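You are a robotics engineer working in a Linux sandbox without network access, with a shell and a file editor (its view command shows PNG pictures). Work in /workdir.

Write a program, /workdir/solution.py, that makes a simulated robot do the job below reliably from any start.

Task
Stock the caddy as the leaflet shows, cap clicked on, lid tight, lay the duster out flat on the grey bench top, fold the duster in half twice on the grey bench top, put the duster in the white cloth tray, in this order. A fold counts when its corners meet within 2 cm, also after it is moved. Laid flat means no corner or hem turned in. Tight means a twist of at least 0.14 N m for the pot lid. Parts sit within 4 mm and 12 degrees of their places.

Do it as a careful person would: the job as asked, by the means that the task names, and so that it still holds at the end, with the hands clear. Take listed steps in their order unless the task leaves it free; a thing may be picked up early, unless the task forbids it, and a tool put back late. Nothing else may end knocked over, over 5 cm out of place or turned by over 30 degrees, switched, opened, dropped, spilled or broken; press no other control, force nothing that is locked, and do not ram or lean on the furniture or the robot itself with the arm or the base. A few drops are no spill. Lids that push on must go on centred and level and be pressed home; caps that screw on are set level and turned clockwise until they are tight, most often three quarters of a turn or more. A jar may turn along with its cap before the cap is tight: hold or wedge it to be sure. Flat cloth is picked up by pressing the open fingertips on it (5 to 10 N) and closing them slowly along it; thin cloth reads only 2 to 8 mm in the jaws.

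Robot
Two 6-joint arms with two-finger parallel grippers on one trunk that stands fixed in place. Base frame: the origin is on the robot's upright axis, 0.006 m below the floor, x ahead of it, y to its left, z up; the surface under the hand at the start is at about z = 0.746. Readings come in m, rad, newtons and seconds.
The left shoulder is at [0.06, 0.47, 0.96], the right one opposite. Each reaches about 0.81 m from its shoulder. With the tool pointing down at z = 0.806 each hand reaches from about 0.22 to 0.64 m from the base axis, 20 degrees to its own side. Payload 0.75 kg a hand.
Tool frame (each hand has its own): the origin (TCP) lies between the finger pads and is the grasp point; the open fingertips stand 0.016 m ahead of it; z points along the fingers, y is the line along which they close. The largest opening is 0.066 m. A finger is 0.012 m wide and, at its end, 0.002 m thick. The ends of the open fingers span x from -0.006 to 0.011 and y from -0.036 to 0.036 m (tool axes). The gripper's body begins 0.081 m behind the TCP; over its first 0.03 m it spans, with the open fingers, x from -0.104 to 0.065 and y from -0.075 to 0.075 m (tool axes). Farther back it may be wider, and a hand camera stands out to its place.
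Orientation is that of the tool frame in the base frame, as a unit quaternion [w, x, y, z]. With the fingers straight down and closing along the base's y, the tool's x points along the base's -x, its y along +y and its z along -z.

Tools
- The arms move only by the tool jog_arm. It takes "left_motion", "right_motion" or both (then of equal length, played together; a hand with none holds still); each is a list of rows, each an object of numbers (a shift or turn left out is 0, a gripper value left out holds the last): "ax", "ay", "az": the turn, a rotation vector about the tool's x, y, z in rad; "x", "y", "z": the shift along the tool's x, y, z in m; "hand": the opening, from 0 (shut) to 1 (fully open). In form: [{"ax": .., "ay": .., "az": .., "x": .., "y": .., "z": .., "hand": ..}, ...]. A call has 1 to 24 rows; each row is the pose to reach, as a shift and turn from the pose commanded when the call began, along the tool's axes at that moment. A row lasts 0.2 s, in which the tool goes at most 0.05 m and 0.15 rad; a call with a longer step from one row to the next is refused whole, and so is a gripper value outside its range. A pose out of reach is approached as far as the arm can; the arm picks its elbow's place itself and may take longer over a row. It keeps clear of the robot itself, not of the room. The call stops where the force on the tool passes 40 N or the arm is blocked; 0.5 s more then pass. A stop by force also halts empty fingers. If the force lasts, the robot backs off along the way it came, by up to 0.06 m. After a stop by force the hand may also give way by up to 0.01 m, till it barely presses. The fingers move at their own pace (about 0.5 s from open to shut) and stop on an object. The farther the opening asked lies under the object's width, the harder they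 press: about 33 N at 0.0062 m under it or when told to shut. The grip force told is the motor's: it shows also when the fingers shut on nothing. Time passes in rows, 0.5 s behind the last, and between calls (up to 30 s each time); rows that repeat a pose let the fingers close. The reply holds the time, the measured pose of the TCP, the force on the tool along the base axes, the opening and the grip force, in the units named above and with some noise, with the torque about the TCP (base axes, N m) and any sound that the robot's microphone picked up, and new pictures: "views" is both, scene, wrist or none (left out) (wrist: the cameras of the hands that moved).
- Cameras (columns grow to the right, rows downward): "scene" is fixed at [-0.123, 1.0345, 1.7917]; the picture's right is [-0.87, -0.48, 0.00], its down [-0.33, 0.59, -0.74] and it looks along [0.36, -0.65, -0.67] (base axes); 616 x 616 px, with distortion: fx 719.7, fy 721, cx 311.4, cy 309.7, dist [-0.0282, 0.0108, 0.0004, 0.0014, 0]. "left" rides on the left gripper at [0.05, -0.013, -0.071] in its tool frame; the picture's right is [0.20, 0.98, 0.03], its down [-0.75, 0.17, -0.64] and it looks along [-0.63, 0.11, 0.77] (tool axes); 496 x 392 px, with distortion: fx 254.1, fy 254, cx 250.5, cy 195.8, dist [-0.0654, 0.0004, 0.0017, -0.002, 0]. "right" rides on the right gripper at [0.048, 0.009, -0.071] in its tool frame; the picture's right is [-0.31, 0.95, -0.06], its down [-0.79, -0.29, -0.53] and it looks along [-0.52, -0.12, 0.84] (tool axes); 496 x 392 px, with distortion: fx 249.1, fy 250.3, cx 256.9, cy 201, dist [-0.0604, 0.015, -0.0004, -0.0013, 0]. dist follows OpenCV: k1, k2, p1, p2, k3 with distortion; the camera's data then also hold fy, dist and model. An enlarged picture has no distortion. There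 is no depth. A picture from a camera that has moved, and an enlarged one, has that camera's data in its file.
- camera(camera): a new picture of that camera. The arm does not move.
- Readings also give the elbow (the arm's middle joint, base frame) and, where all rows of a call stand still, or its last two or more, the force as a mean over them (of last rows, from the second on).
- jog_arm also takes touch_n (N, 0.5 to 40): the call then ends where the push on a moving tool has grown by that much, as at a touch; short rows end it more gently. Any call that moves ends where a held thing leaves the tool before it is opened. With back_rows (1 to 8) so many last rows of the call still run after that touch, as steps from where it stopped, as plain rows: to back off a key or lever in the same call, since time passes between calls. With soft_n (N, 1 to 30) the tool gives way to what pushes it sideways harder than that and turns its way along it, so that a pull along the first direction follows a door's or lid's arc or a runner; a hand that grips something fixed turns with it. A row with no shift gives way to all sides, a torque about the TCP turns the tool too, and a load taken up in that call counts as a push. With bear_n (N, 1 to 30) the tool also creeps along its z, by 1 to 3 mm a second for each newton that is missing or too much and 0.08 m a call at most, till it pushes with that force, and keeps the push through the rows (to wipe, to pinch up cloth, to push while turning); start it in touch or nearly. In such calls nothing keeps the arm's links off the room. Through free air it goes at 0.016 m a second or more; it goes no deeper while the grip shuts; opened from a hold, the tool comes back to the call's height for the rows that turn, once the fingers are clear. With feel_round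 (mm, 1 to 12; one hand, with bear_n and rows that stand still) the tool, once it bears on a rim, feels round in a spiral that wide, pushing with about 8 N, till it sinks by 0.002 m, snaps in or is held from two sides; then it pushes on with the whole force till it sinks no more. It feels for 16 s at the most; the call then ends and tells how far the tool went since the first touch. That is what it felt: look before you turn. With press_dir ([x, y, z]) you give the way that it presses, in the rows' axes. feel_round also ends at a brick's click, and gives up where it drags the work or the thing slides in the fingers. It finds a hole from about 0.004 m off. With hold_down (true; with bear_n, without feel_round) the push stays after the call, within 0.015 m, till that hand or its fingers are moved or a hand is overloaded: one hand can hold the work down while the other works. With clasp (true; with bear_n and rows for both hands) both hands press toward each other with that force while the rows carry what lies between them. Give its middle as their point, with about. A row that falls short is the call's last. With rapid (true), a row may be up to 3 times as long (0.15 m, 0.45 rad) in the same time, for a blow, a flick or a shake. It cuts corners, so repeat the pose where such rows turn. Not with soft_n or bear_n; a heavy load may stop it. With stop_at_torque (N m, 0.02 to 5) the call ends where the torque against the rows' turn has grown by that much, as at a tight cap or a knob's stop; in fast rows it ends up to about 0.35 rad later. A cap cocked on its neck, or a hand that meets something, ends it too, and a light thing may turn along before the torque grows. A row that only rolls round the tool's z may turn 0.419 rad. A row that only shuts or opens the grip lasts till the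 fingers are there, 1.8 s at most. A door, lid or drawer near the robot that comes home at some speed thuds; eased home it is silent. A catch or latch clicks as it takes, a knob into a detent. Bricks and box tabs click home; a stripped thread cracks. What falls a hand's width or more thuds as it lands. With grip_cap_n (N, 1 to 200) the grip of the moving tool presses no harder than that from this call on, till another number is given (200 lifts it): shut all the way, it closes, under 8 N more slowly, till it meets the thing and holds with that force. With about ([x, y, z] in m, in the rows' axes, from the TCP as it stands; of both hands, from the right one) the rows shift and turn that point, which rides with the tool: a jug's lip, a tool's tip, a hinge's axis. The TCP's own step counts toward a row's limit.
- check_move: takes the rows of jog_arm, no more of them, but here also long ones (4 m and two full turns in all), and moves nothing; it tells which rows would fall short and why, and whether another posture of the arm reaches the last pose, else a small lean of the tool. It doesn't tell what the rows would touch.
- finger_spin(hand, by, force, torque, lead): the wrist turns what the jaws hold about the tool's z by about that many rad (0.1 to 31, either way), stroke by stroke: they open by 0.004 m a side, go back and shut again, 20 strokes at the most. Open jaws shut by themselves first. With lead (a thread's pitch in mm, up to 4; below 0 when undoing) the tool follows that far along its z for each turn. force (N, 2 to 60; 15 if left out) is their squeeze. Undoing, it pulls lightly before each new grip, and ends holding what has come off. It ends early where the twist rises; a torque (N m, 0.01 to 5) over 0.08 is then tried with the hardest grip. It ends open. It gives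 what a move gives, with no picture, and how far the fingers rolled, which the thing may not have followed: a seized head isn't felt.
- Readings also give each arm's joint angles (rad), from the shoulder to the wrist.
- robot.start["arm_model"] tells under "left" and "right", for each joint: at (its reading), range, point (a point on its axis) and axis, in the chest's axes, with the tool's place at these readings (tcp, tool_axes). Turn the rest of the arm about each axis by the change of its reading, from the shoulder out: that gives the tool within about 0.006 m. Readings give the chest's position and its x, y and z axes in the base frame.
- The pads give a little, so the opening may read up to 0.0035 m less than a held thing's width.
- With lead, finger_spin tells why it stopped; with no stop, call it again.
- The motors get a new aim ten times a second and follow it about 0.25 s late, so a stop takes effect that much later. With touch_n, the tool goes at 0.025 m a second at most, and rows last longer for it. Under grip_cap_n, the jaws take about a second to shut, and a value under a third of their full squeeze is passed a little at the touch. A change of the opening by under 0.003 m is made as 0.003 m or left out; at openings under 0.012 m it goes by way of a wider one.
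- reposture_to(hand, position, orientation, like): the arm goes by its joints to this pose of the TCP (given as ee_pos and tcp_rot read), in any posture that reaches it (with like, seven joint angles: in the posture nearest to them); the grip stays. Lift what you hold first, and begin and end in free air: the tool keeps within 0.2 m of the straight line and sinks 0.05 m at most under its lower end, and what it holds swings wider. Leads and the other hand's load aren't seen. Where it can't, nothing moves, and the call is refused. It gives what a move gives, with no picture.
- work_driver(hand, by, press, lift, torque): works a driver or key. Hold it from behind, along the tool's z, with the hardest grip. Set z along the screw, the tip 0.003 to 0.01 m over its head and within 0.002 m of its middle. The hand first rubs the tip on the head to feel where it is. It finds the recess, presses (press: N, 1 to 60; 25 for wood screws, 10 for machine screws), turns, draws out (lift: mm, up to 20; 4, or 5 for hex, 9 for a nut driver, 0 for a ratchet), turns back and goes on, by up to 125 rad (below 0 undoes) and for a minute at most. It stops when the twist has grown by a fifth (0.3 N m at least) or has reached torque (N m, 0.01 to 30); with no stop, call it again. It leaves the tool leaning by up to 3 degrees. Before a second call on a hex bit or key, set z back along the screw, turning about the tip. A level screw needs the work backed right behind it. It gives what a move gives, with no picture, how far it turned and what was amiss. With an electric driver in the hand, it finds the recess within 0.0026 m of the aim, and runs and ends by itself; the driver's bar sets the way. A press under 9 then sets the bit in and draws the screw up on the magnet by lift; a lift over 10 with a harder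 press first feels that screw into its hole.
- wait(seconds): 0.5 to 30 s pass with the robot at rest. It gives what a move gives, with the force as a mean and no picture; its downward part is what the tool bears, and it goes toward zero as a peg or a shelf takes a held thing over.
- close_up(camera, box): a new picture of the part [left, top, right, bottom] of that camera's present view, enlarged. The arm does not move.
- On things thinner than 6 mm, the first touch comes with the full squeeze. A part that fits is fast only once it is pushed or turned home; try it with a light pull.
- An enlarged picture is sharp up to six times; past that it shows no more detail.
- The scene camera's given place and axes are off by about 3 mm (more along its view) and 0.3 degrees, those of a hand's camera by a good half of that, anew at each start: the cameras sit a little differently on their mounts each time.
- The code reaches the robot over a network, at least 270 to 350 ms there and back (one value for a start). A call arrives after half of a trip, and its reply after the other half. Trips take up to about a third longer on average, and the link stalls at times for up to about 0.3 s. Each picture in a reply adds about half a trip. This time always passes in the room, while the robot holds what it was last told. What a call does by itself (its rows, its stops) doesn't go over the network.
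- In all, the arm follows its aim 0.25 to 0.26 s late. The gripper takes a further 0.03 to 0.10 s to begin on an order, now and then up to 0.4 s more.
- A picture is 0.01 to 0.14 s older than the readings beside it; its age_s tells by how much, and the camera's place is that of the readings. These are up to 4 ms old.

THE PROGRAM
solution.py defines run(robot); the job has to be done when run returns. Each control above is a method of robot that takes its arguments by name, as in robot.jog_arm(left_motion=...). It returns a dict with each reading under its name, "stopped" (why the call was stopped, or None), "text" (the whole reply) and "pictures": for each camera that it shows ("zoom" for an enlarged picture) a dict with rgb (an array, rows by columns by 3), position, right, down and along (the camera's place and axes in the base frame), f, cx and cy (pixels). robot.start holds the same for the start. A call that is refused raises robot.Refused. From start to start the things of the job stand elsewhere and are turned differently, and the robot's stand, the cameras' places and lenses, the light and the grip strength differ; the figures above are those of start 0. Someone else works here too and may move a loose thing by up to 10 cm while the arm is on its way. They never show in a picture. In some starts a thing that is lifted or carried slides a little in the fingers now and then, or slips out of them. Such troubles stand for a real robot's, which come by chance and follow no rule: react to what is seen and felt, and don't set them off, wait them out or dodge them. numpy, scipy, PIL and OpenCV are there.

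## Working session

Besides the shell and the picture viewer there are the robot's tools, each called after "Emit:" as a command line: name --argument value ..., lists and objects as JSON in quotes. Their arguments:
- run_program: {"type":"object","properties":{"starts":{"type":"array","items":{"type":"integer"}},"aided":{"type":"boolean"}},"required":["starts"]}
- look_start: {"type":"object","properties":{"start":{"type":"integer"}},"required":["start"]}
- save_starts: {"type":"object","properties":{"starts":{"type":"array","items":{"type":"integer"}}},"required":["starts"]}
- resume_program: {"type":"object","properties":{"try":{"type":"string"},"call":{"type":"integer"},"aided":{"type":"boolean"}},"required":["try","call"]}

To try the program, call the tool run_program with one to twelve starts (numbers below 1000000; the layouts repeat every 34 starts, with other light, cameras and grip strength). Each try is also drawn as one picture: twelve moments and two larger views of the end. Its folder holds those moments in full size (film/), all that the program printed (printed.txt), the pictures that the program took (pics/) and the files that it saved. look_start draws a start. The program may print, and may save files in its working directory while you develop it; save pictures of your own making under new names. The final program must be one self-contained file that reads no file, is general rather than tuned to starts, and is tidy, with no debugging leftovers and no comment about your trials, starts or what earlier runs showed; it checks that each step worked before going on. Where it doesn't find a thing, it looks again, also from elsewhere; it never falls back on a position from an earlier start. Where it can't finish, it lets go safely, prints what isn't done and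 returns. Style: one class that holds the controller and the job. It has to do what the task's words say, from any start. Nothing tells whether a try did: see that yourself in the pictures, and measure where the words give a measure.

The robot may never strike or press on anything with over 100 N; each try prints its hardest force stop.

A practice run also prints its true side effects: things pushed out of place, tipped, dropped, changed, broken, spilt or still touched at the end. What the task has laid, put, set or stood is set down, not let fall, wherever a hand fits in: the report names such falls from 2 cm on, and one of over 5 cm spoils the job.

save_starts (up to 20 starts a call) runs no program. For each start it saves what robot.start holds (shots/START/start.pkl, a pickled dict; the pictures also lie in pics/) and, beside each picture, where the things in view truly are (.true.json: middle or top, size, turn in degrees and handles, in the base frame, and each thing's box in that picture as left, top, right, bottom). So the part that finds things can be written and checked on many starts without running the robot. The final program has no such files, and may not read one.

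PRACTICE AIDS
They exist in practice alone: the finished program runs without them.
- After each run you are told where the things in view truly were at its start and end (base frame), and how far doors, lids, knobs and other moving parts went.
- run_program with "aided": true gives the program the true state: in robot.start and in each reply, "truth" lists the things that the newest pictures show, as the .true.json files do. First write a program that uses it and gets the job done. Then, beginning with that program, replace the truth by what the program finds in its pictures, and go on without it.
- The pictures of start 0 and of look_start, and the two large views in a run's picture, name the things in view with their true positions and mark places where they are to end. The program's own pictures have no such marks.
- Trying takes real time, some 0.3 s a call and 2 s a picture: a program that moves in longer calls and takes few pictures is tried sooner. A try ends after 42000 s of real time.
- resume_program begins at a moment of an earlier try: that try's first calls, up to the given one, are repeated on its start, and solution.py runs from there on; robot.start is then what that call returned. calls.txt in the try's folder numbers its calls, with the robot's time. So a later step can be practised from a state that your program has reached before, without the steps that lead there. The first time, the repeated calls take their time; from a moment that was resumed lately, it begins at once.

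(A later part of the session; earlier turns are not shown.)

View /workdir/tmp/o.png

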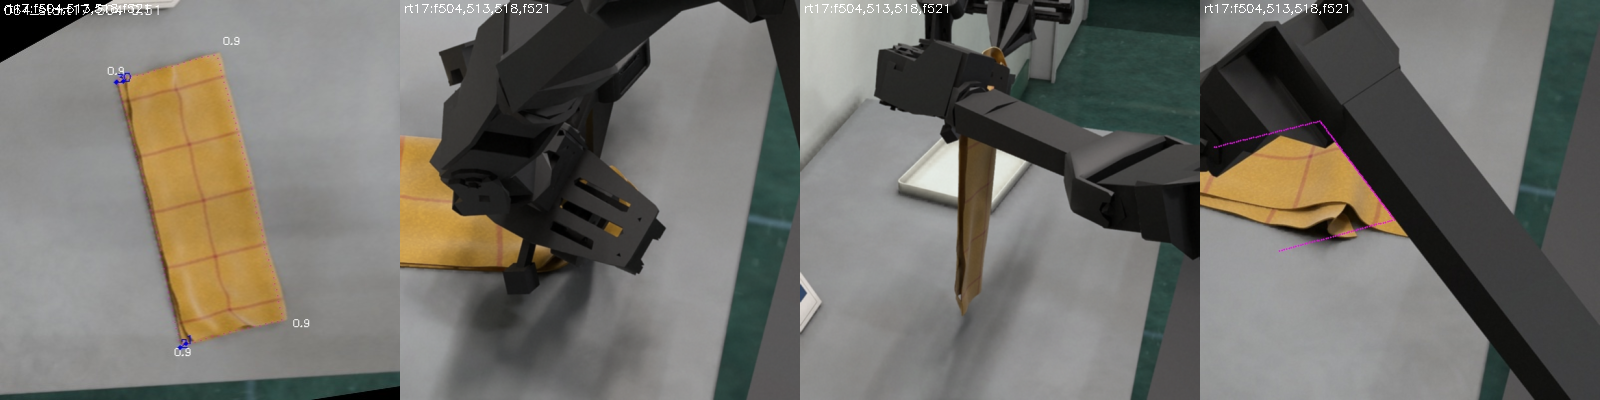

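```bash
cd /workdir && cat > tmp/w5.py <<'EOF'
STATE='/workdir/runs/062_start17/state_488_fold1.pkl'
def fold(self, rim, size, site):
    frame, stances, outward = self.frame_of(rim, site[:3, 0]), {}, {}
    box = carry(inverse(frame), rim_box(rim))
    for hand in HANDS:
        diagonal = np.array([-1.0, -SENSE[hand], 0.0])
        way = unit(diagonal * [1, V.get("slant", 1), 0])
        spot = box[(box @ diagonal).argmax()] - diagonal * [V.get("ia", 0.0055), V.get("ib", 0.0055), 0] - V.get("w", 0.036) / 2 * way
        outward[hand] = frame[:3, :3] @ way
        stances[hand] = self.stance(hand, carry(frame, spot), outward[hand], [pose(np.eye(3), -0.022 * outward[hand])], frame)
    drop = size[0] - V['inset']
    span = self.hang(rim, {hand: stance[1] for hand, stance in stances.items()}, outward, -1, shifted(site,-.2*site[:3,0]), drop-V.get('low',0))
    P=lambda L:self.sweep([self.hem_poses(site, span, back, drop-down, 1, V.get('tw',-0.15)) for back, down in L], 0.016)
    P([(-.17,-.02),(-.13,.01),(-.07,.028)]);self.snap('touch',carry(site,[-.08,0,0]),(.16,.16,.08))
    P([(-.01,.05),(.04,.078)]);self.snap('drag',carry(site,[-.04,0,0]),(.16,.16,.08))
    P([(.09,.11),(.16,.17)]);self.snap('far',carry(site,[.04,0,0]),(.16,.16,.08))
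    for h in HANDS: self.look(h);self.note(' SNAP ')
    own=np.array(self.own())/1000;own=own[own[:,2]<.03].mean(0);site=site.copy();site[:2,3]=own[:2]-[0,.068]
    self.lay_hem(site, span, [(0.125, 0.125, 1), (0.1, 0.1, 1), (0.06, 0.08, 0.85, 0.18)])
    self.place["duster"] = shifted(site, size[0] / 4 * site[:3, 0])
def experiment(j):
    V.update(next_variant())
    rim=j.see_duster()
    j.swivel(rim,j.frame_of(rim,EY),pose(about_z(-.04),[.44,.0,j.level]));j.mark('turned')
    fold(j,j.see_duster(),np.array([.354,.136,0]),pose(np.eye(3),[.375,0,j.level]))
    j.see_duster();j.snap('end',j.place['duster'][:3,3],(.2,.2,.02));j.mark('fold2')
EOF
echo "slant=.7,w=.042,fh=7.,ia=.008,ib=.005,inset=.036" > tmp/queue.txt; python build.py tmp/w5.py
```

```text
(no output)
```

Emit:
resume_program --try "062_start17" --call 488 --aided true

```text
start 17: the program ran to its end; ended at 1024 s after 39 calls; force stops 0; side effects: polishing cloth is still touched; picture: runs/066_start17/film.png
truly, at the start (base frame, m): care caddy middle [0.447, 0.421, 0.752], turned -176.0 degrees; spray can middle [0.344, 0.3, 0.787], turned -62.0 degrees; grease pot middle [0.417, 0.064, 0.763], turned -90.0 degrees; oil bottle middle [0.582, 0.212, 0.787], turned -16.0 degrees; wire brush middle [0.379, -0.407, 0.75], turned -100.0 degrees; brass rod middle [0.337, -0.397, 0.753], turned -137.0 degrees; polishing stone middle [0.29, -0.384, 0.749], turned -136.0 degrees; can cap middle [0.518, 0.177, 0.75], turned -3.0 degrees; pot lid middle [0.34, -0.014, 0.743], turned 128.0 degrees; duster middle [0.508, -0.099, 0.755], its own corners [[0.42, -0.053, 0.737], [0.438, -0.172, 0.737], [0.585, -0.078, 0.737], [0.544, 0.025, 0.737]], 28% lying open; grey bench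 top top [0.559, -0.054, 0.737], turned -87.0 degrees; white cloth tray top [0.609, -0.384, 0.741], turned -95.0 degrees; cloth tray middle [0.609, -0.384, 0.749], turned -95.0 degrees; tool rest middle [0.337, -0.456, 0.743], turned -137.0 degrees
truly, at the end (base frame, m): care caddy middle [0.447, 0.422, 0.752], turned -177.0 degrees; spray can middle [0.511, 0.407, 0.794], turned -41.0 degrees; grease pot middle [0.389, 0.399, 0.77], turned 146.0 degrees; oil bottle middle [0.453, 0.404, 0.794], turned 2.0 degrees; wire brush middle [0.509, 0.456, 0.799], turned -177.0 degrees; brass rod middle [0.45, 0.453, 0.799], turned 21.0 degrees; polishing stone middle [0.386, 0.45, 0.794], turned 93.0 degrees; can cap middle [0.511, 0.407, 0.838], turned 19.0 degrees; pot lid middle [0.389, 0.399, 0.793], turned -70.0 degrees; duster middle [0.47, -0.019, 0.774], its own corners [[0.361, 0.137, 0.742], [0.567, 0.041, 0.881], [0.513, 0.005, 0.756], [0.357, -0.108, 0.737]], 60% lying open; white cloth tray top [0.609, -0.384, 0.741], turned -95.0 degrees; leaflet middle [0.776, 0.287, 0.869], turned -87.0 degrees; cloth tray middle [0.609, -0.384, 0.749], turned -95.0 degrees
, 0.125, 1), (0.1, 0.1, 1), (0.06, 0.08, 0.85, 0.18)])
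    ~~~~~~~~~~~~^^^^^^^^^^^^^^^^^^^^^^^^^^^^^^^^^^^^^^^^^^^^^^^^^^^^^^^^^^^^^^^^^^^^^^^^^^
  File "solution.py", line 2221, in lay_hem
    self.sweep([self.hem_poses(site, span, *stop) for stop in stops], 0.016)
    ~~~~~~~~~~^^^^^^^^^^^^^^^^^^^^^^^^^^^^^^^^^^^^^^^^^^^^^^^^^^^^^^^^^^^^^^
  File "solution.py", line 2012, in sweep
    self.follow(paths, widths, touching)
    ~~~~~~~~~~~^^^^^^^^^^^^^^^^^^^^^^^^^
  File "solution.py", line 844, in follow
    raise RuntimeError("a way leads out of reach")
RuntimeError: a way leads out of reach
```

```bash
cd /workdir && C=5 W=380 tmp/g.sh 066 | tail -30
```

```text
[512 1000.3] pinch right 0.042 7.0 0.0019 [-0.2  0.4  4.3] [-1.06  2.87  7.19] [308.91 -31.16] lean 0.7
[513 1000.3]    SNAP pinched [[613, 58, 5], [301, 34, 3], [300, 52, 0], [614, 67, 1]] [0.0025, 0.0019] [6, 7]
[518 1010.8]    span 0.1054 [  4.4 -16.3  -0.3] [ 3.6 15.1  0.5]
[519 1010.8]    SNAP hanging [[331, 105, 64], [332, 46, 378], [334, -11, 237], [352, -74, 10]] [0.0025, 0.0017] [379, 377]
[521 1015.2]    SNAP touch [[256, 111, 0], [332, 45, 289], [319, -8, 148], [302, -101, 0]] [0.0025, 0.0017] [290, 290]
[523 1018.6]    SNAP drag [[330, 131, 5], [443, 44, 238], [428, -4, 98], [333, -106, 0]] [0.0025, 0.0017] [239, 240]
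[525 1022.3]    SNAP far [[358, 138, 5], [564, 41, 144], [509, 5, 19], [353, -107, 0]] [0.0025, 0.0017] [145, 145]
[526 1022.3]  SNAP 
[527 1022.3]  SNAP 
[527 1022.3]    less hanging right 0.025 0.055 0.6 0.3429
[527 1022.3] Traceback (most recent call last):
  File "solution.py", line 2505, in run
    try: experiment(job)
         ~~~~~~~~~~^^^^^
  File "solution.py", line 2540, in experiment
    fold(j,j.see_duster(),np.array([.354,.136,0]),pose(np.eye(3),[.375,0,j.level]))
    ~~~~^^^^^^^^^^^^^^^^^^^^^^^^^^^^^^^^^^^^^^^^^^^^^^^^^^^^^^^^^^^^^^^^^^^^^^^^^^^
  File "solution.py", line 2534, in fold
    self.lay_hem(site, span, [(0.125, 0.125, 1), (0.1, 0.1, 1), (0.06, 0.08, 0.85, 0.18)])
    ~~~~~~~~~~~~^^^^^^^^^^^^^^^^^^^^^^^^^^^^^^^^^^^^^^^^^^^^^^^^^^^^^^^^^^^^^^^^^^^^^^^^^^
  File "solution.py", line 2221, in lay_hem
    self.sweep([self.hem_poses(site, span, *stop) for stop in stops], 0.016)
    ~~~~~~~~~~^^^^^^^^^^^^^^^^^^^^^^^^^^^^^^^^^^^^^^^^^^^^^^^^^^^^^^^^^^^^^^
  File "solution.py", line 2012, in sweep
    self.follow(paths, widths, touching)
    ~~~~~~~~~~~^^^^^^^^^^^^^^^^^^^^^^^^^
  File "solution.py", line 844, in follow
    raise RuntimeError("a way leads out of reach")
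RuntimeError: a way leads out of reach
```

View /workdir/tmp/o.png

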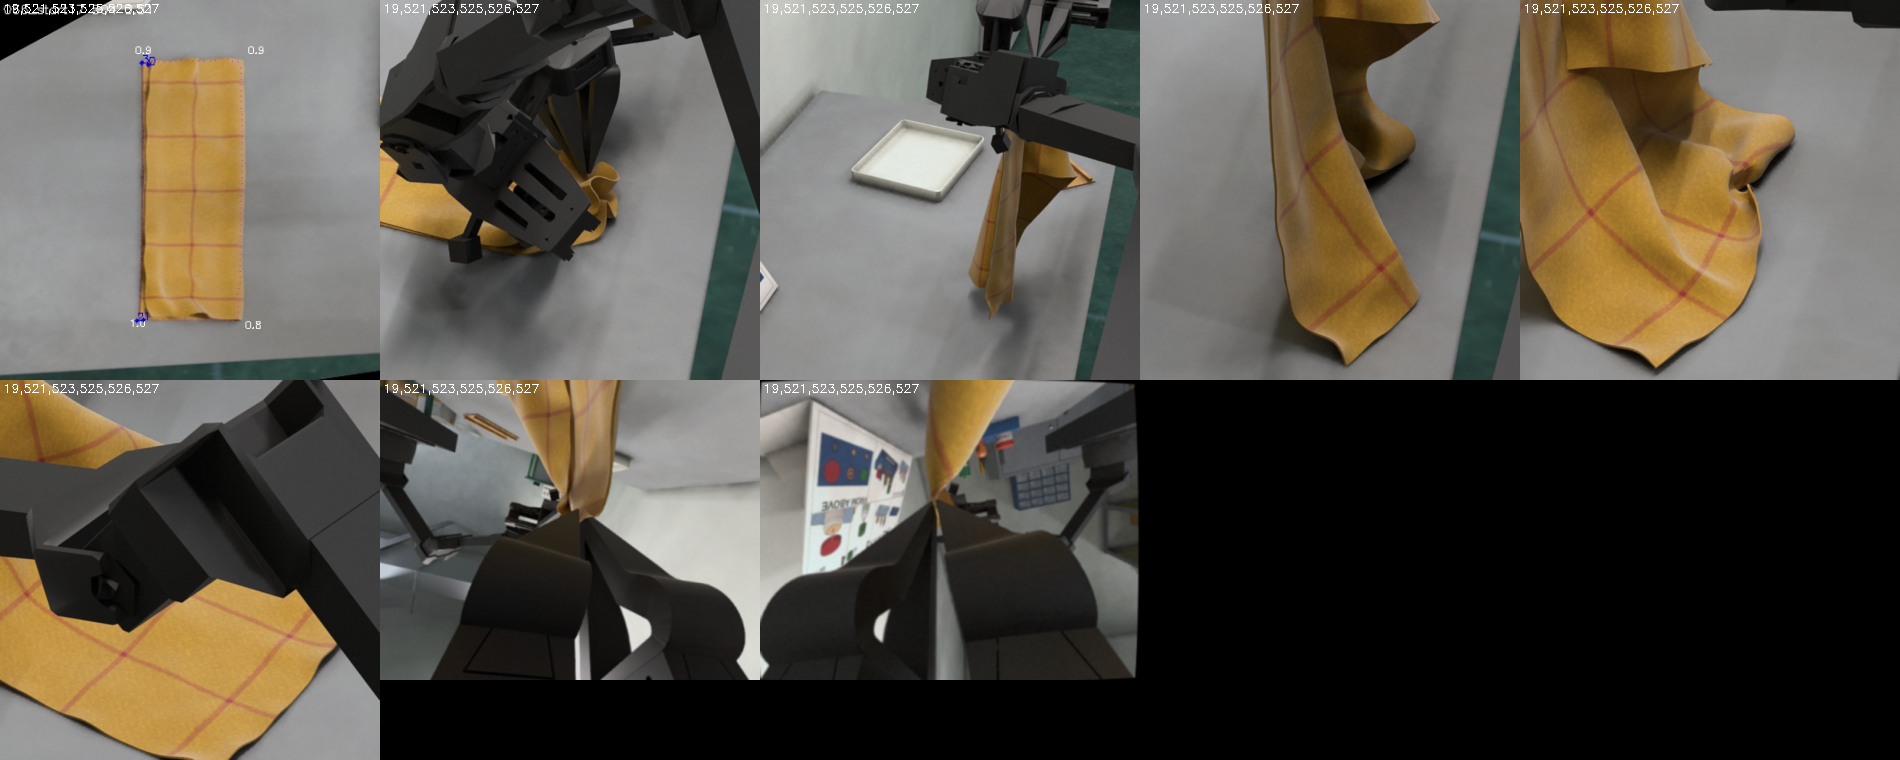

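```bash
cd /workdir && cat > tmp/p1.py <<'EOF'
STATE='/workdir/runs/062_start17/state_488_fold1.pkl'
def trial(j,hand,rim,F,d='end',w=.05,o=.006,s=.027,tilt=.07,f=4.,ov=1.,cap=None):
    R=F[:3,:3];box=rim_box(rim);c=box[((box-F[:3,3])@R@[-1,-SENSE[hand],0]).argmax()]
    end,side=-SENSE[hand]*R[:,1],-R[:,0]
    out,oth={'end':(end,side),'side':(side,end),'diag':(unit(end+side),0*end)}[d]
    spot=c-s*oth+(o-w)*out
    t=j.stance(hand,spot,out,[pose(np.eye(3),w/2*out)])[1]
    t=j.take_aim({hand:t},rim)[hand]
    t=pose(turn(tilt*np.cross(UP,out))@t[:3,:3],t[:3,3]+.002*UP-(ov-1)*w/2*out)
    st={hand:t};ways={hand:ov*out}
    j.touch_down(j.raised(st,.002,ways,w/2),w)
    j.stroke(st,np.r_[w,w,w],f,ways);j.note('  pressed',(j.tips(hand)[2,3]-j.level)*1000,j.force(hand))
    j.press([j.raised(st,0,ways,x/2) for x in np.linspace(w,w*.45,5)],np.linspace(w,w*.45,5),f);j.snap('half',c,(.09,.09,.03))
    j.press([j.raised(st,0,ways,x/2) for x in np.linspace(w*.45,0,5)],np.linspace(w*.45,0,5),f)
    j.press([j.raised(st,.004)]*3,0.,0.);j.snap('pinched',c,(.09,.09,.03))
    j.sweep([j.raised(st,.07,{hand:-.02*end})],.015);j.snap('lifted',c,(.12,.12,.07))
    j.sweep([j.raised(st,.004)],.015)
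    j.stroke(st,np.r_[0,np.linspace(0,w+.006,7)],3.,ways);j.sweep([j.raised(st,.07,ways,w/2)],touching=False)
def experiment(j):
    V.update(next_variant())
    for h in HANDS:
        rim=j.see_duster();trial(j,h,rim,j.frame_of(rim,EX),**V[h[0]])
    j.see_duster()
EOF
cat > tmp/queue.txt <<'EOF'
l=dict(),r=dict(d='side',s=.02,w=.056)
l=dict(o=-.008,tilt=0,f=7.,w=.06),r=dict(d='diag',o=-.018,tilt=0,f=7.,w=.06)
EOF
python build.py tmp/p1.py
```

```text
(no output)
```

Emit:
resume_program --try "062_start17" --call 488 --aided true

```text
start 17: the program ran to its end; ended at 1017 s after 42 calls; force stops 0; side effects: none; picture: runs/067_start17/film.png
truly, at the start (base frame, m): care caddy middle [0.447, 0.421, 0.752], turned -176.0 degrees; spray can middle [0.344, 0.3, 0.787], turned -62.0 degrees; grease pot middle [0.417, 0.064, 0.763], turned -90.0 degrees; oil bottle middle [0.582, 0.212, 0.787], turned -16.0 degrees; wire brush middle [0.379, -0.407, 0.75], turned -100.0 degrees; brass rod middle [0.337, -0.397, 0.753], turned -137.0 degrees; polishing stone middle [0.29, -0.384, 0.749], turned -136.0 degrees; can cap middle [0.518, 0.177, 0.75], turned -3.0 degrees; pot lid middle [0.34, -0.014, 0.743], turned 128.0 degrees; duster middle [0.508, -0.099, 0.755], its own corners [[0.42, -0.053, 0.737], [0.438, -0.172, 0.737], [0.585, -0.078, 0.737], [0.544, 0.025, 0.737]], 28% lying open; grey bench top top [0.559, -0.054, 0.737], turned -87.0 degrees; white cloth tray top [0.609, -0.384, 0.741], turned -95.0 degrees; cloth tray middle [0.609, -0.384, 0.749], turned -95.0 degrees; tool rest middle [0.337, -0.456, 0.743], turned -137.0 degrees
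truly, at the end (base frame, m): care caddy middle [0.447, 0.422, 0.752], turned -177.0 degrees; spray can middle [0.511, 0.407, 0.794], turned -41.0 degrees; grease pot middle [0.389, 0.399, 0.77], turned 146.0 degrees; oil bottle middle [0.453, 0.404, 0.794], turned 2.0 degrees; wire brush middle [0.509, 0.456, 0.799], turned -177.0 degrees; brass rod middle [0.45, 0.453, 0.799], turned 21.0 degrees; polishing stone middle [0.386, 0.45, 0.794], turned 93.0 degrees; can cap middle [0.511, 0.407, 0.838], turned 19.0 degrees; pot lid middle [0.389, 0.399, 0.793], turned -70.0 degrees; duster middle [0.392, 0.019, 0.741], its own corners [[0.355, 0.173, 0.753], [0.343, -0.143, 0.744], [0.332, -0.133, 0.751], [0.363, 0.202, 0.741]], 47% lying open; grey bench top top [0.559, -0.054, 0.737], turned -87.0 degrees; white cloth tray top [0.609, -0.384, 0.741], turned -95.0 degrees; cloth tray middle [0.609, -0.384, 0.749], turned -95.0 degrees
```

Emit:
resume_program --try "062_start17" --call 488 --aided true

```text
start 17: the program ran to its end; ended at 1016 s after 42 calls; force stops 0; side effects: none; picture: runs/068_start17/film.png
truly, at the start (base frame, m): care caddy middle [0.447, 0.421, 0.752], turned -176.0 degrees; spray can middle [0.344, 0.3, 0.787], turned -62.0 degrees; grease pot middle [0.417, 0.064, 0.763], turned -90.0 degrees; oil bottle middle [0.582, 0.212, 0.787], turned -16.0 degrees; wire brush middle [0.379, -0.407, 0.75], turned -100.0 degrees; brass rod middle [0.337, -0.397, 0.753], turned -137.0 degrees; polishing stone middle [0.29, -0.384, 0.749], turned -136.0 degrees; can cap middle [0.518, 0.177, 0.75], turned -3.0 degrees; pot lid middle [0.34, -0.014, 0.743], turned 128.0 degrees; duster middle [0.508, -0.099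, 0.755], its own corners [[0.42, -0.053, 0.737], [0.438, -0.172, 0.737], [0.585, -0.078, 0.737], [0.544, 0.025, 0.737]], 28% lying open; grey bench top top [0.559, -0.054, 0.737], turned -87.0 degrees; white cloth tray top [0.609, -0.384, 0.741], turned -95.0 degrees; cloth tray middle [0.609, -0.384, 0.749], turned -95.0 degrees; tool rest middle [0.337, -0.456, 0.743], turned -137.0 degrees
truly, at the end (base frame, m): care caddy middle [0.447, 0.422, 0.752], turned -177.0 degrees; spray can middle [0.511, 0.407, 0.794], turned -41.0 degrees; grease pot middle [0.389, 0.399, 0.77], turned 146.0 degrees; oil bottle middle [0.453, 0.404, 0.794], turned 2.0 degrees; wire brush middle [0.509, 0.456, 0.799], turned -177.0 degrees; brass rod middle [0.45, 0.453, 0.799], turned 21.0 degrees; polishing stone middle [0.386, 0.45, 0.794], turned 93.0 degrees; can cap middle [0.511, 0.407, 0.838], turned 19.0 degrees; pot lid middle [0.389, 0.399, 0.793], turned -70.0 degrees; duster middle [0.41, 0.018, 0.741], its own corners [[0.364, 0.166, 0.739], [0.338, -0.139, 0.744], [0.32, -0.136, 0.74], [0.363, 0.169, 0.737]], 47% lying open; grey bench top top [0.559, -0.054, 0.737], turned -87.0 degrees; white cloth tray top [0.609, -0.384, 0.741], turned -95.0 degrees; cloth tray middle [0.609, -0.384, 0.749], turned -95.0 degrees; tool rest middle [0.337, -0.456, 0.743], turned -137.0 degrees
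```

```bash
cd /workdir && C=4 W=330 tmp/g.sh 067 068 | tail -40
```

```text
VARIANT l=dict(),r=dict(d='side',s=.02,w=.056)
[492 950.3] cloth area 0.493 sides [356. 135. 358. 134.] dent 4 | (0.51, 17) [[369, 167, 4], [357, -185, 6], [347, -186, 0], [360, 169, 1]] ('GAP', [9, 11, 352, 355, 353, 354])
[498 964.2]   pressed 1.9131 [-0.6  0.8 10.9]
[500 966.5]    SNAP half [[372, 154, 6], [354, -177, 6], [345, -178, 0], [365, 157, 6]] [0.0229, 0.0657] [1, 293]
[503 970.3]    SNAP pinched [[370, 128, 11], [354, -177, 6], [345, -178, 0], [362, 132, 8]] [0.0044, 0.0657] [5, 293]
[505 973.0]    SNAP lifted [[371, 109, 75], [354, -177, 6], [345, -178, 0], [363, 113, 71]] [0.0044, 0.0657] [69, 293]
[512 988.3] cloth area 0.457 sides [309. 137. 367. 143.] dent 29 | (0.47, 32) [[348, 151, 22], [341, -133, 6], [330, -132, 0], [352, 164, 24]] ('GAP', [13, 12, 284, 297, 284, 297])
[517 997.2]   pressed 3.0713 [-4.7 -5.1 11.8]
[519 999.5]    SNAP half [[350, 179, 18], [349, -126, 4], [348, -125, 0], [358, 207, 6]] [0.0659, 0.0254] [313, 2]
[522 1003.7]    SNAP pinched [[349, 179, 17], [378, -127, 4], [379, -126, 1], [355, 206, 3]] [0.0659, 0.0034] [313, 4]
[524 1006.4]    SNAP lifted [[350, 178, 18], [376, -105, 70], [377, -105, 66], [356, 206, 4]] [0.0659, 0.0034] [313, 68]
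[530 1016.0] cloth area 0.453 sides [337. 124. 357. 138.] dent 21 | (0.47, 27) [[352, 174, 16], [338, -141, 7], [327, -131, 14], [361, 203, 4]] ('GAP', [32, 16, 315, 335, 306, 344])
VARIANT l=dict(o=-.008,tilt=0,f=7.,w=.06),r=dict(d='diag',o=-.018,tilt=0,f=7.,w=.06)
[492 950.2] cloth area 0.492 sides [355. 135. 358. 134.] dent 4 | (0.51, 17) [[369, 167, 4], [357, -185, 6], [347, -186, 0], [360, 169, 1]] ('GAP', [9, 11, 352, 355, 353, 354])
[498 964.5]   pressed 2.3199 [ 0.3 -0.9  9.3]
[500 966.3]    SNAP half [[372, 139, 2], [352, -173, 6], [342, -173, 0], [363, 142, 0]] [0.026, 0.0657] [2, 291]
[503 970.0]    SNAP pinched [[371, 118, 7], [351, -176, 6], [342, -175, 0], [361, 131, 1]] [0.0042, 0.0657] [3, 291]
[505 972.7]    SNAP lifted [[370, 97, 71], [352, -177, 6], [342, -176, 0], [359, 90, 38]] [0.0042, 0.0657] [68, 291]
[512 987.1] cloth area 0.433 sides [296. 136. 345. 140.] dent 33 | (0.46, 29) [[361, 167, 3], [339, -131, 6], [329, -131, 0], [360, 171, 0]] ('GAP', [5, 11, 298, 303, 299, 302])
[517 996.4]   pressed 3.4973 [-3.7 -4.  12.5]
[519 998.2]    SNAP half [[361, 168, 2], [362, -107, 1], [353, -106, 0], [360, 171, 0]] [0.0655, 0.0246] [304, 3]
[522 1002.5]    SNAP pinched [[361, 167, 2], [377, -87, 2], [371, -83, 0], [360, 171, 0]] [0.0655, 0.0032] [304, 3]
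[524 1005.1]    SNAP lifted [[361, 168, 2], [370, -69, 59], [356, -57, 39], [360, 171, 0]] [0.0655, 0.0032] [304, 68]
[530 1014.7] cloth area 0.444 sides [306. 131. 351. 141.] dent 26 | (0.47, 28) [[361, 167, 2], [333, -137, 7], [315, -134, 3], [360, 170, 0]] ('GAP', [3, 18, 305, 307, 304, 308])
```

View /workdir/tmp/o.png

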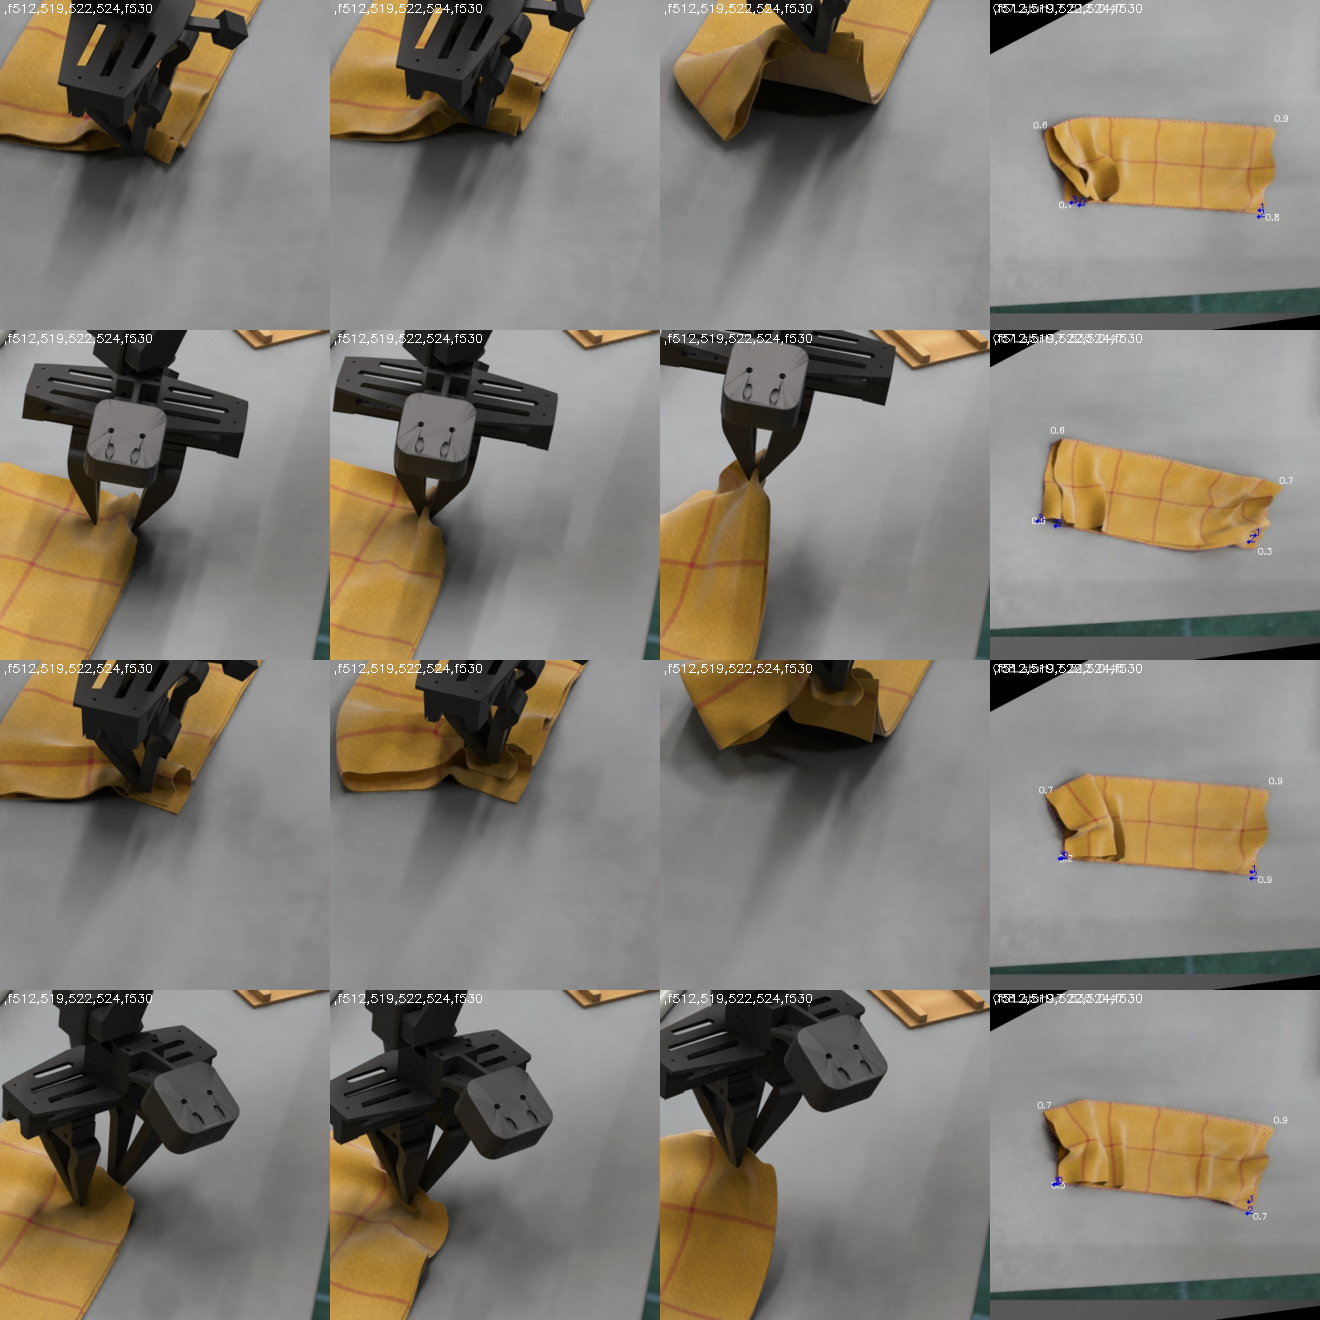

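```bash
cd /workdir && cat > tmp/w6.py <<'EOF'
STATE='/workdir/runs/062_start17/state_488_fold1.pkl'
def fold(j, rim, size, site):
    F=j.frame_of(rim, site[:3, 0]);R=F[:3,:3];box=rim_box(rim);out=-R[:,0];w=V['w'];st={}
    for h in HANDS:
        c=box[((box-F[:3,3])@R@[-1,-SENSE[h],0]).argmax()]
        st[h]=j.stance(h,c+SENSE[h]*V['s'+h[0]]*R[:,1]+(.006-w)*out,out,[pose(np.eye(3),w/2*out)],F)[1]
    st=j.take_aim(st,rim);ways=dict.fromkeys(HANDS,out)
    tl={h:pose(turn(.07*np.cross(UP,out))@t[:3,:3],t[:3,3]+.002*UP) for h,t in st.items()}
    j.touch_down(j.raised(tl,.002,ways,w/2),w);j.gather(tl,w,3.5,ways);j.snap('pinched',st['left'][:3,3],(.15,.15,.03))
    mid=(st['left'][:3,3]+st['right'][:3,3])/2;G=pose(R,mid);ins=w-.006;drop=size[0]-ins
    def at(back,h,site): return {k:site@pose(np.eye(3),[ins+back,0,h])@inverse(G)@t for k,t in st.items()}
    P=lambda L:j.sweep([at(b,drop-d,site) for b,d in L],.016)
    j.place['duster']=site
    P([(-.11,.26),(-.09,.13),(-.13,.01),(-.16,-.015)]);j.snap('hanging',carry(site,[-.1,0,0]),(.2,.2,.33))
    P([(-.13,.01),(-.07,.028)]);j.snap('touch',carry(site,[-.08,0,0]),(.16,.16,.08))
    P([(-.01,.05),(.04,.078)]);j.snap('drag',carry(site,[-.04,0,0]),(.16,.16,.08))
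    P([(.09,.11),(.15,.165)]);j.snap('far',carry(site,[.04,0,0]),(.16,.16,.08))
    for h in HANDS: j.look(h);j.note(' SNAP ')
    own=np.array(j.own())/1000;own=own[own[:,2]<.03].mean(0);site=site.copy();site[:2,3]=own[:2]-[0,.066]
    j.sweep([at(b,h,site) for b,h in [(.125,.125),(.09,.1),(.04,.07),(-.0,.03),(-.02,.008)]],.014);j.snap('down',site[:3,3],(.2,.2,.03))
    j.play({h:[j.aim[h]]*4 for h in HANDS},dict.fromkeys(HANDS,.04))
    j.sweep([at(-.02,.08,site)],touching=False)
    j.place["duster"] = shifted(site, size[0] / 4 * site[:3, 0])
def experiment(j):
    V.update(next_variant())
    rim=j.see_duster()
    j.swivel(rim,j.frame_of(rim,EY),pose(about_z(-.04),[.45,.0,j.level]));j.mark('turned')
    fold(j,j.see_duster(),np.array([.354,.136,0]),pose(np.eye(3),[.37,0,j.level]))
    j.see_duster();j.snap('end',j.place['duster'][:3,3],(.2,.2,.02));j.mark('fold2')
EOF
echo "w=.05,sl=.027,sr=.02" > tmp/queue.txt; python build.py tmp/w6.py
```

```text
(no output)
```

Emit:
resume_program --try "062_start17" --call 488 --aided true

```text
start 17: the program ran to its end; ended at 1035 s after 45 calls; force stops 1, the hardest at 40 N; side effects: none; picture: runs/069_start17/film.png
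truly, at the start (base frame, m): care caddy middle [0.447, 0.421, 0.752], turned -176.0 degrees; spray can middle [0.344, 0.3, 0.787], turned -62.0 degrees; grease pot middle [0.417, 0.064, 0.763], turned -90.0 degrees; oil bottle middle [0.582, 0.212, 0.787], turned -16.0 degrees; wire brush middle [0.379, -0.407, 0.75], turned -100.0 degrees; brass rod middle [0.337, -0.397, 0.753], turned -137.0 degrees; polishing stone middle [0.29, -0.384, 0.749], turned -136.0 degrees; can cap middle [0.518, 0.177, 0.75], turned -3.0 degrees; pot lid middle [0.34, -0.014, 0.743], turned 128.0 degrees; duster middle [0.508, -0.099, 0.755], its own corners [[0.42, -0.053, 0.737], [0.438, -0.172, 0.737], [0.585, -0.078, 0.737], [0.544, 0.025, 0.737]], 28% lying open; grey bench top top [0.559, -0.054, 0.737], turned -87.0 degrees; white cloth tray top [0.609, -0.384, 0.741], turned -95.0 degrees; cloth tray middle [0.609, -0.384, 0.749], turned -95.0 degrees; tool rest middle [0.337, -0.456, 0.743], turned -137.0 degrees
truly, at the end (base frame, m): care caddy middle [0.447, 0.422, 0.752], turned -177.0 degrees; spray can middle [0.511, 0.407, 0.794], turned -41.0 degrees; grease pot middle [0.389, 0.399, 0.77], turned 146.0 degrees; oil bottle middle [0.453, 0.404, 0.794], turned 2.0 degrees; wire brush middle [0.509, 0.456, 0.799], turned -177.0 degrees; brass rod middle [0.45, 0.453, 0.799], turned 21.0 degrees; polishing stone middle [0.386, 0.45, 0.794], turned 93.0 degrees; can cap middle [0.511, 0.407, 0.838], turned 19.0 degrees; pot lid middle [0.389, 0.399, 0.793], turned -70.0 degrees; duster middle [0.406, 0.025, 0.742], its own corners [[0.321, 0.085, 0.737], [0.327, 0.08, 0.747], [0.338, 0.087, 0.74], [0.309, 0.069, 0.737]], 26% lying open; grey bench top top [0.559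, -0.054, 0.737], turned -87.0 degrees; white cloth tray top [0.609, -0.384, 0.741], turned -95.0 degrees; cloth tray middle [0.609, -0.384, 0.749], turned -95.0 degrees; tool rest middle [0.337, -0.456, 0.743], turned -137.0 degrees
```

```bash
cd /workdir && C=4 W=380 tmp/g.sh 069 | tail -30
```

```text
VARIANT w=.05,sl=.027,sr=.02
[492 950.2] cloth area 0.493 sides [356. 135. 358. 134.] dent 4 | (0.51, 17) [[369, 167, 4], [357, -185, 6], [347, -186, 0], [360, 169, 1]] ('GAP', [9, 11, 352, 355, 353, 354])
[504 981.1] cloth area 0.498 sides [358. 136. 355. 136.] dent 5 | (0.51, 17) [[628, 62, 5], [277, 68, 6], [275, 77, 0], [630, 71, 1]] ('GAP', [10, 11, 351, 355, 353, 353])
[509 993.0] RESYNC left [ -0.81   2.13   5.14  23.55  -0.95 -25.32]
[509 993.0] RESYNC right [  0.4    4.11  -7.71 -24.56   0.65  30.41]
[511 996.2]    >> jog_arm stopped in row 4 (right hand): the force on the tool passed its limit at 40 N (the readings are from after the stop); the commanded pose is now the measured one | 
[513 999.2] pinch left 0.05 3.5 0.0063 [ 2.7 -3.3 -3.6] [ 3.34 -1.95  8.13] [319.59  47.01] lean 0.5639
[513 999.2] pinch right 0.05 3.5 0.004 [ 2.1  3.9 -2.4] [0.73 2.54 6.77] [320.39 -42.54] lean 0.5639
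[514 999.2]    SNAP pinched [[638, 61, 5], [316, 66, 9], [315, 73, 5], [640, 69, 1]] [0.0063, 0.004] [10, 8]
[516 1005.3]    SNAP hanging [[254, 89, 11], [247, 66, 330], [246, 73, 327], [247, 82, 2]] [0.004, 0.004] [331, 330]
[518 1008.4]    SNAP touch [[254, 77, 3], [337, 66, 285], [336, 73, 282], [244, 79, 0]] [0.004, 0.004] [286, 285]
[520 1011.7]    SNAP drag [[306, 89, 2], [449, 64, 235], [448, 72, 232], [292, 76, 0]] [0.004, 0.004] [236, 236]
[522 1015.2]    SNAP far [[330, 90, 3], [561, 62, 149], [560, 70, 145], [317, 76, 0]] [0.004, 0.004] [150, 147]
[523 1015.2]  SNAP 
[524 1015.2]  SNAP 
[526 1021.6]    SNAP down [[319, 87, 4], [347, 79, 15], [345, 86, 11], [308, 71, 6]] [0.004, 0.004] [16, 12]
[532 1033.2] cloth area 0.253 sides [185. 137. 176. 141.] dent 17 | (0.26, 26) [[318, 87, 0], [324, 82, 10], [335, 89, 3], [306, 71, 0]] ('GAP', [20, 14, 12, 34, 17, 23])
[533 1033.2]    SNAP end [[318, 87, 0], [324, 82, 10], [335, 89, 3], [306, 71, 0]] [0.0659, 0.0659] [310, 295]
```

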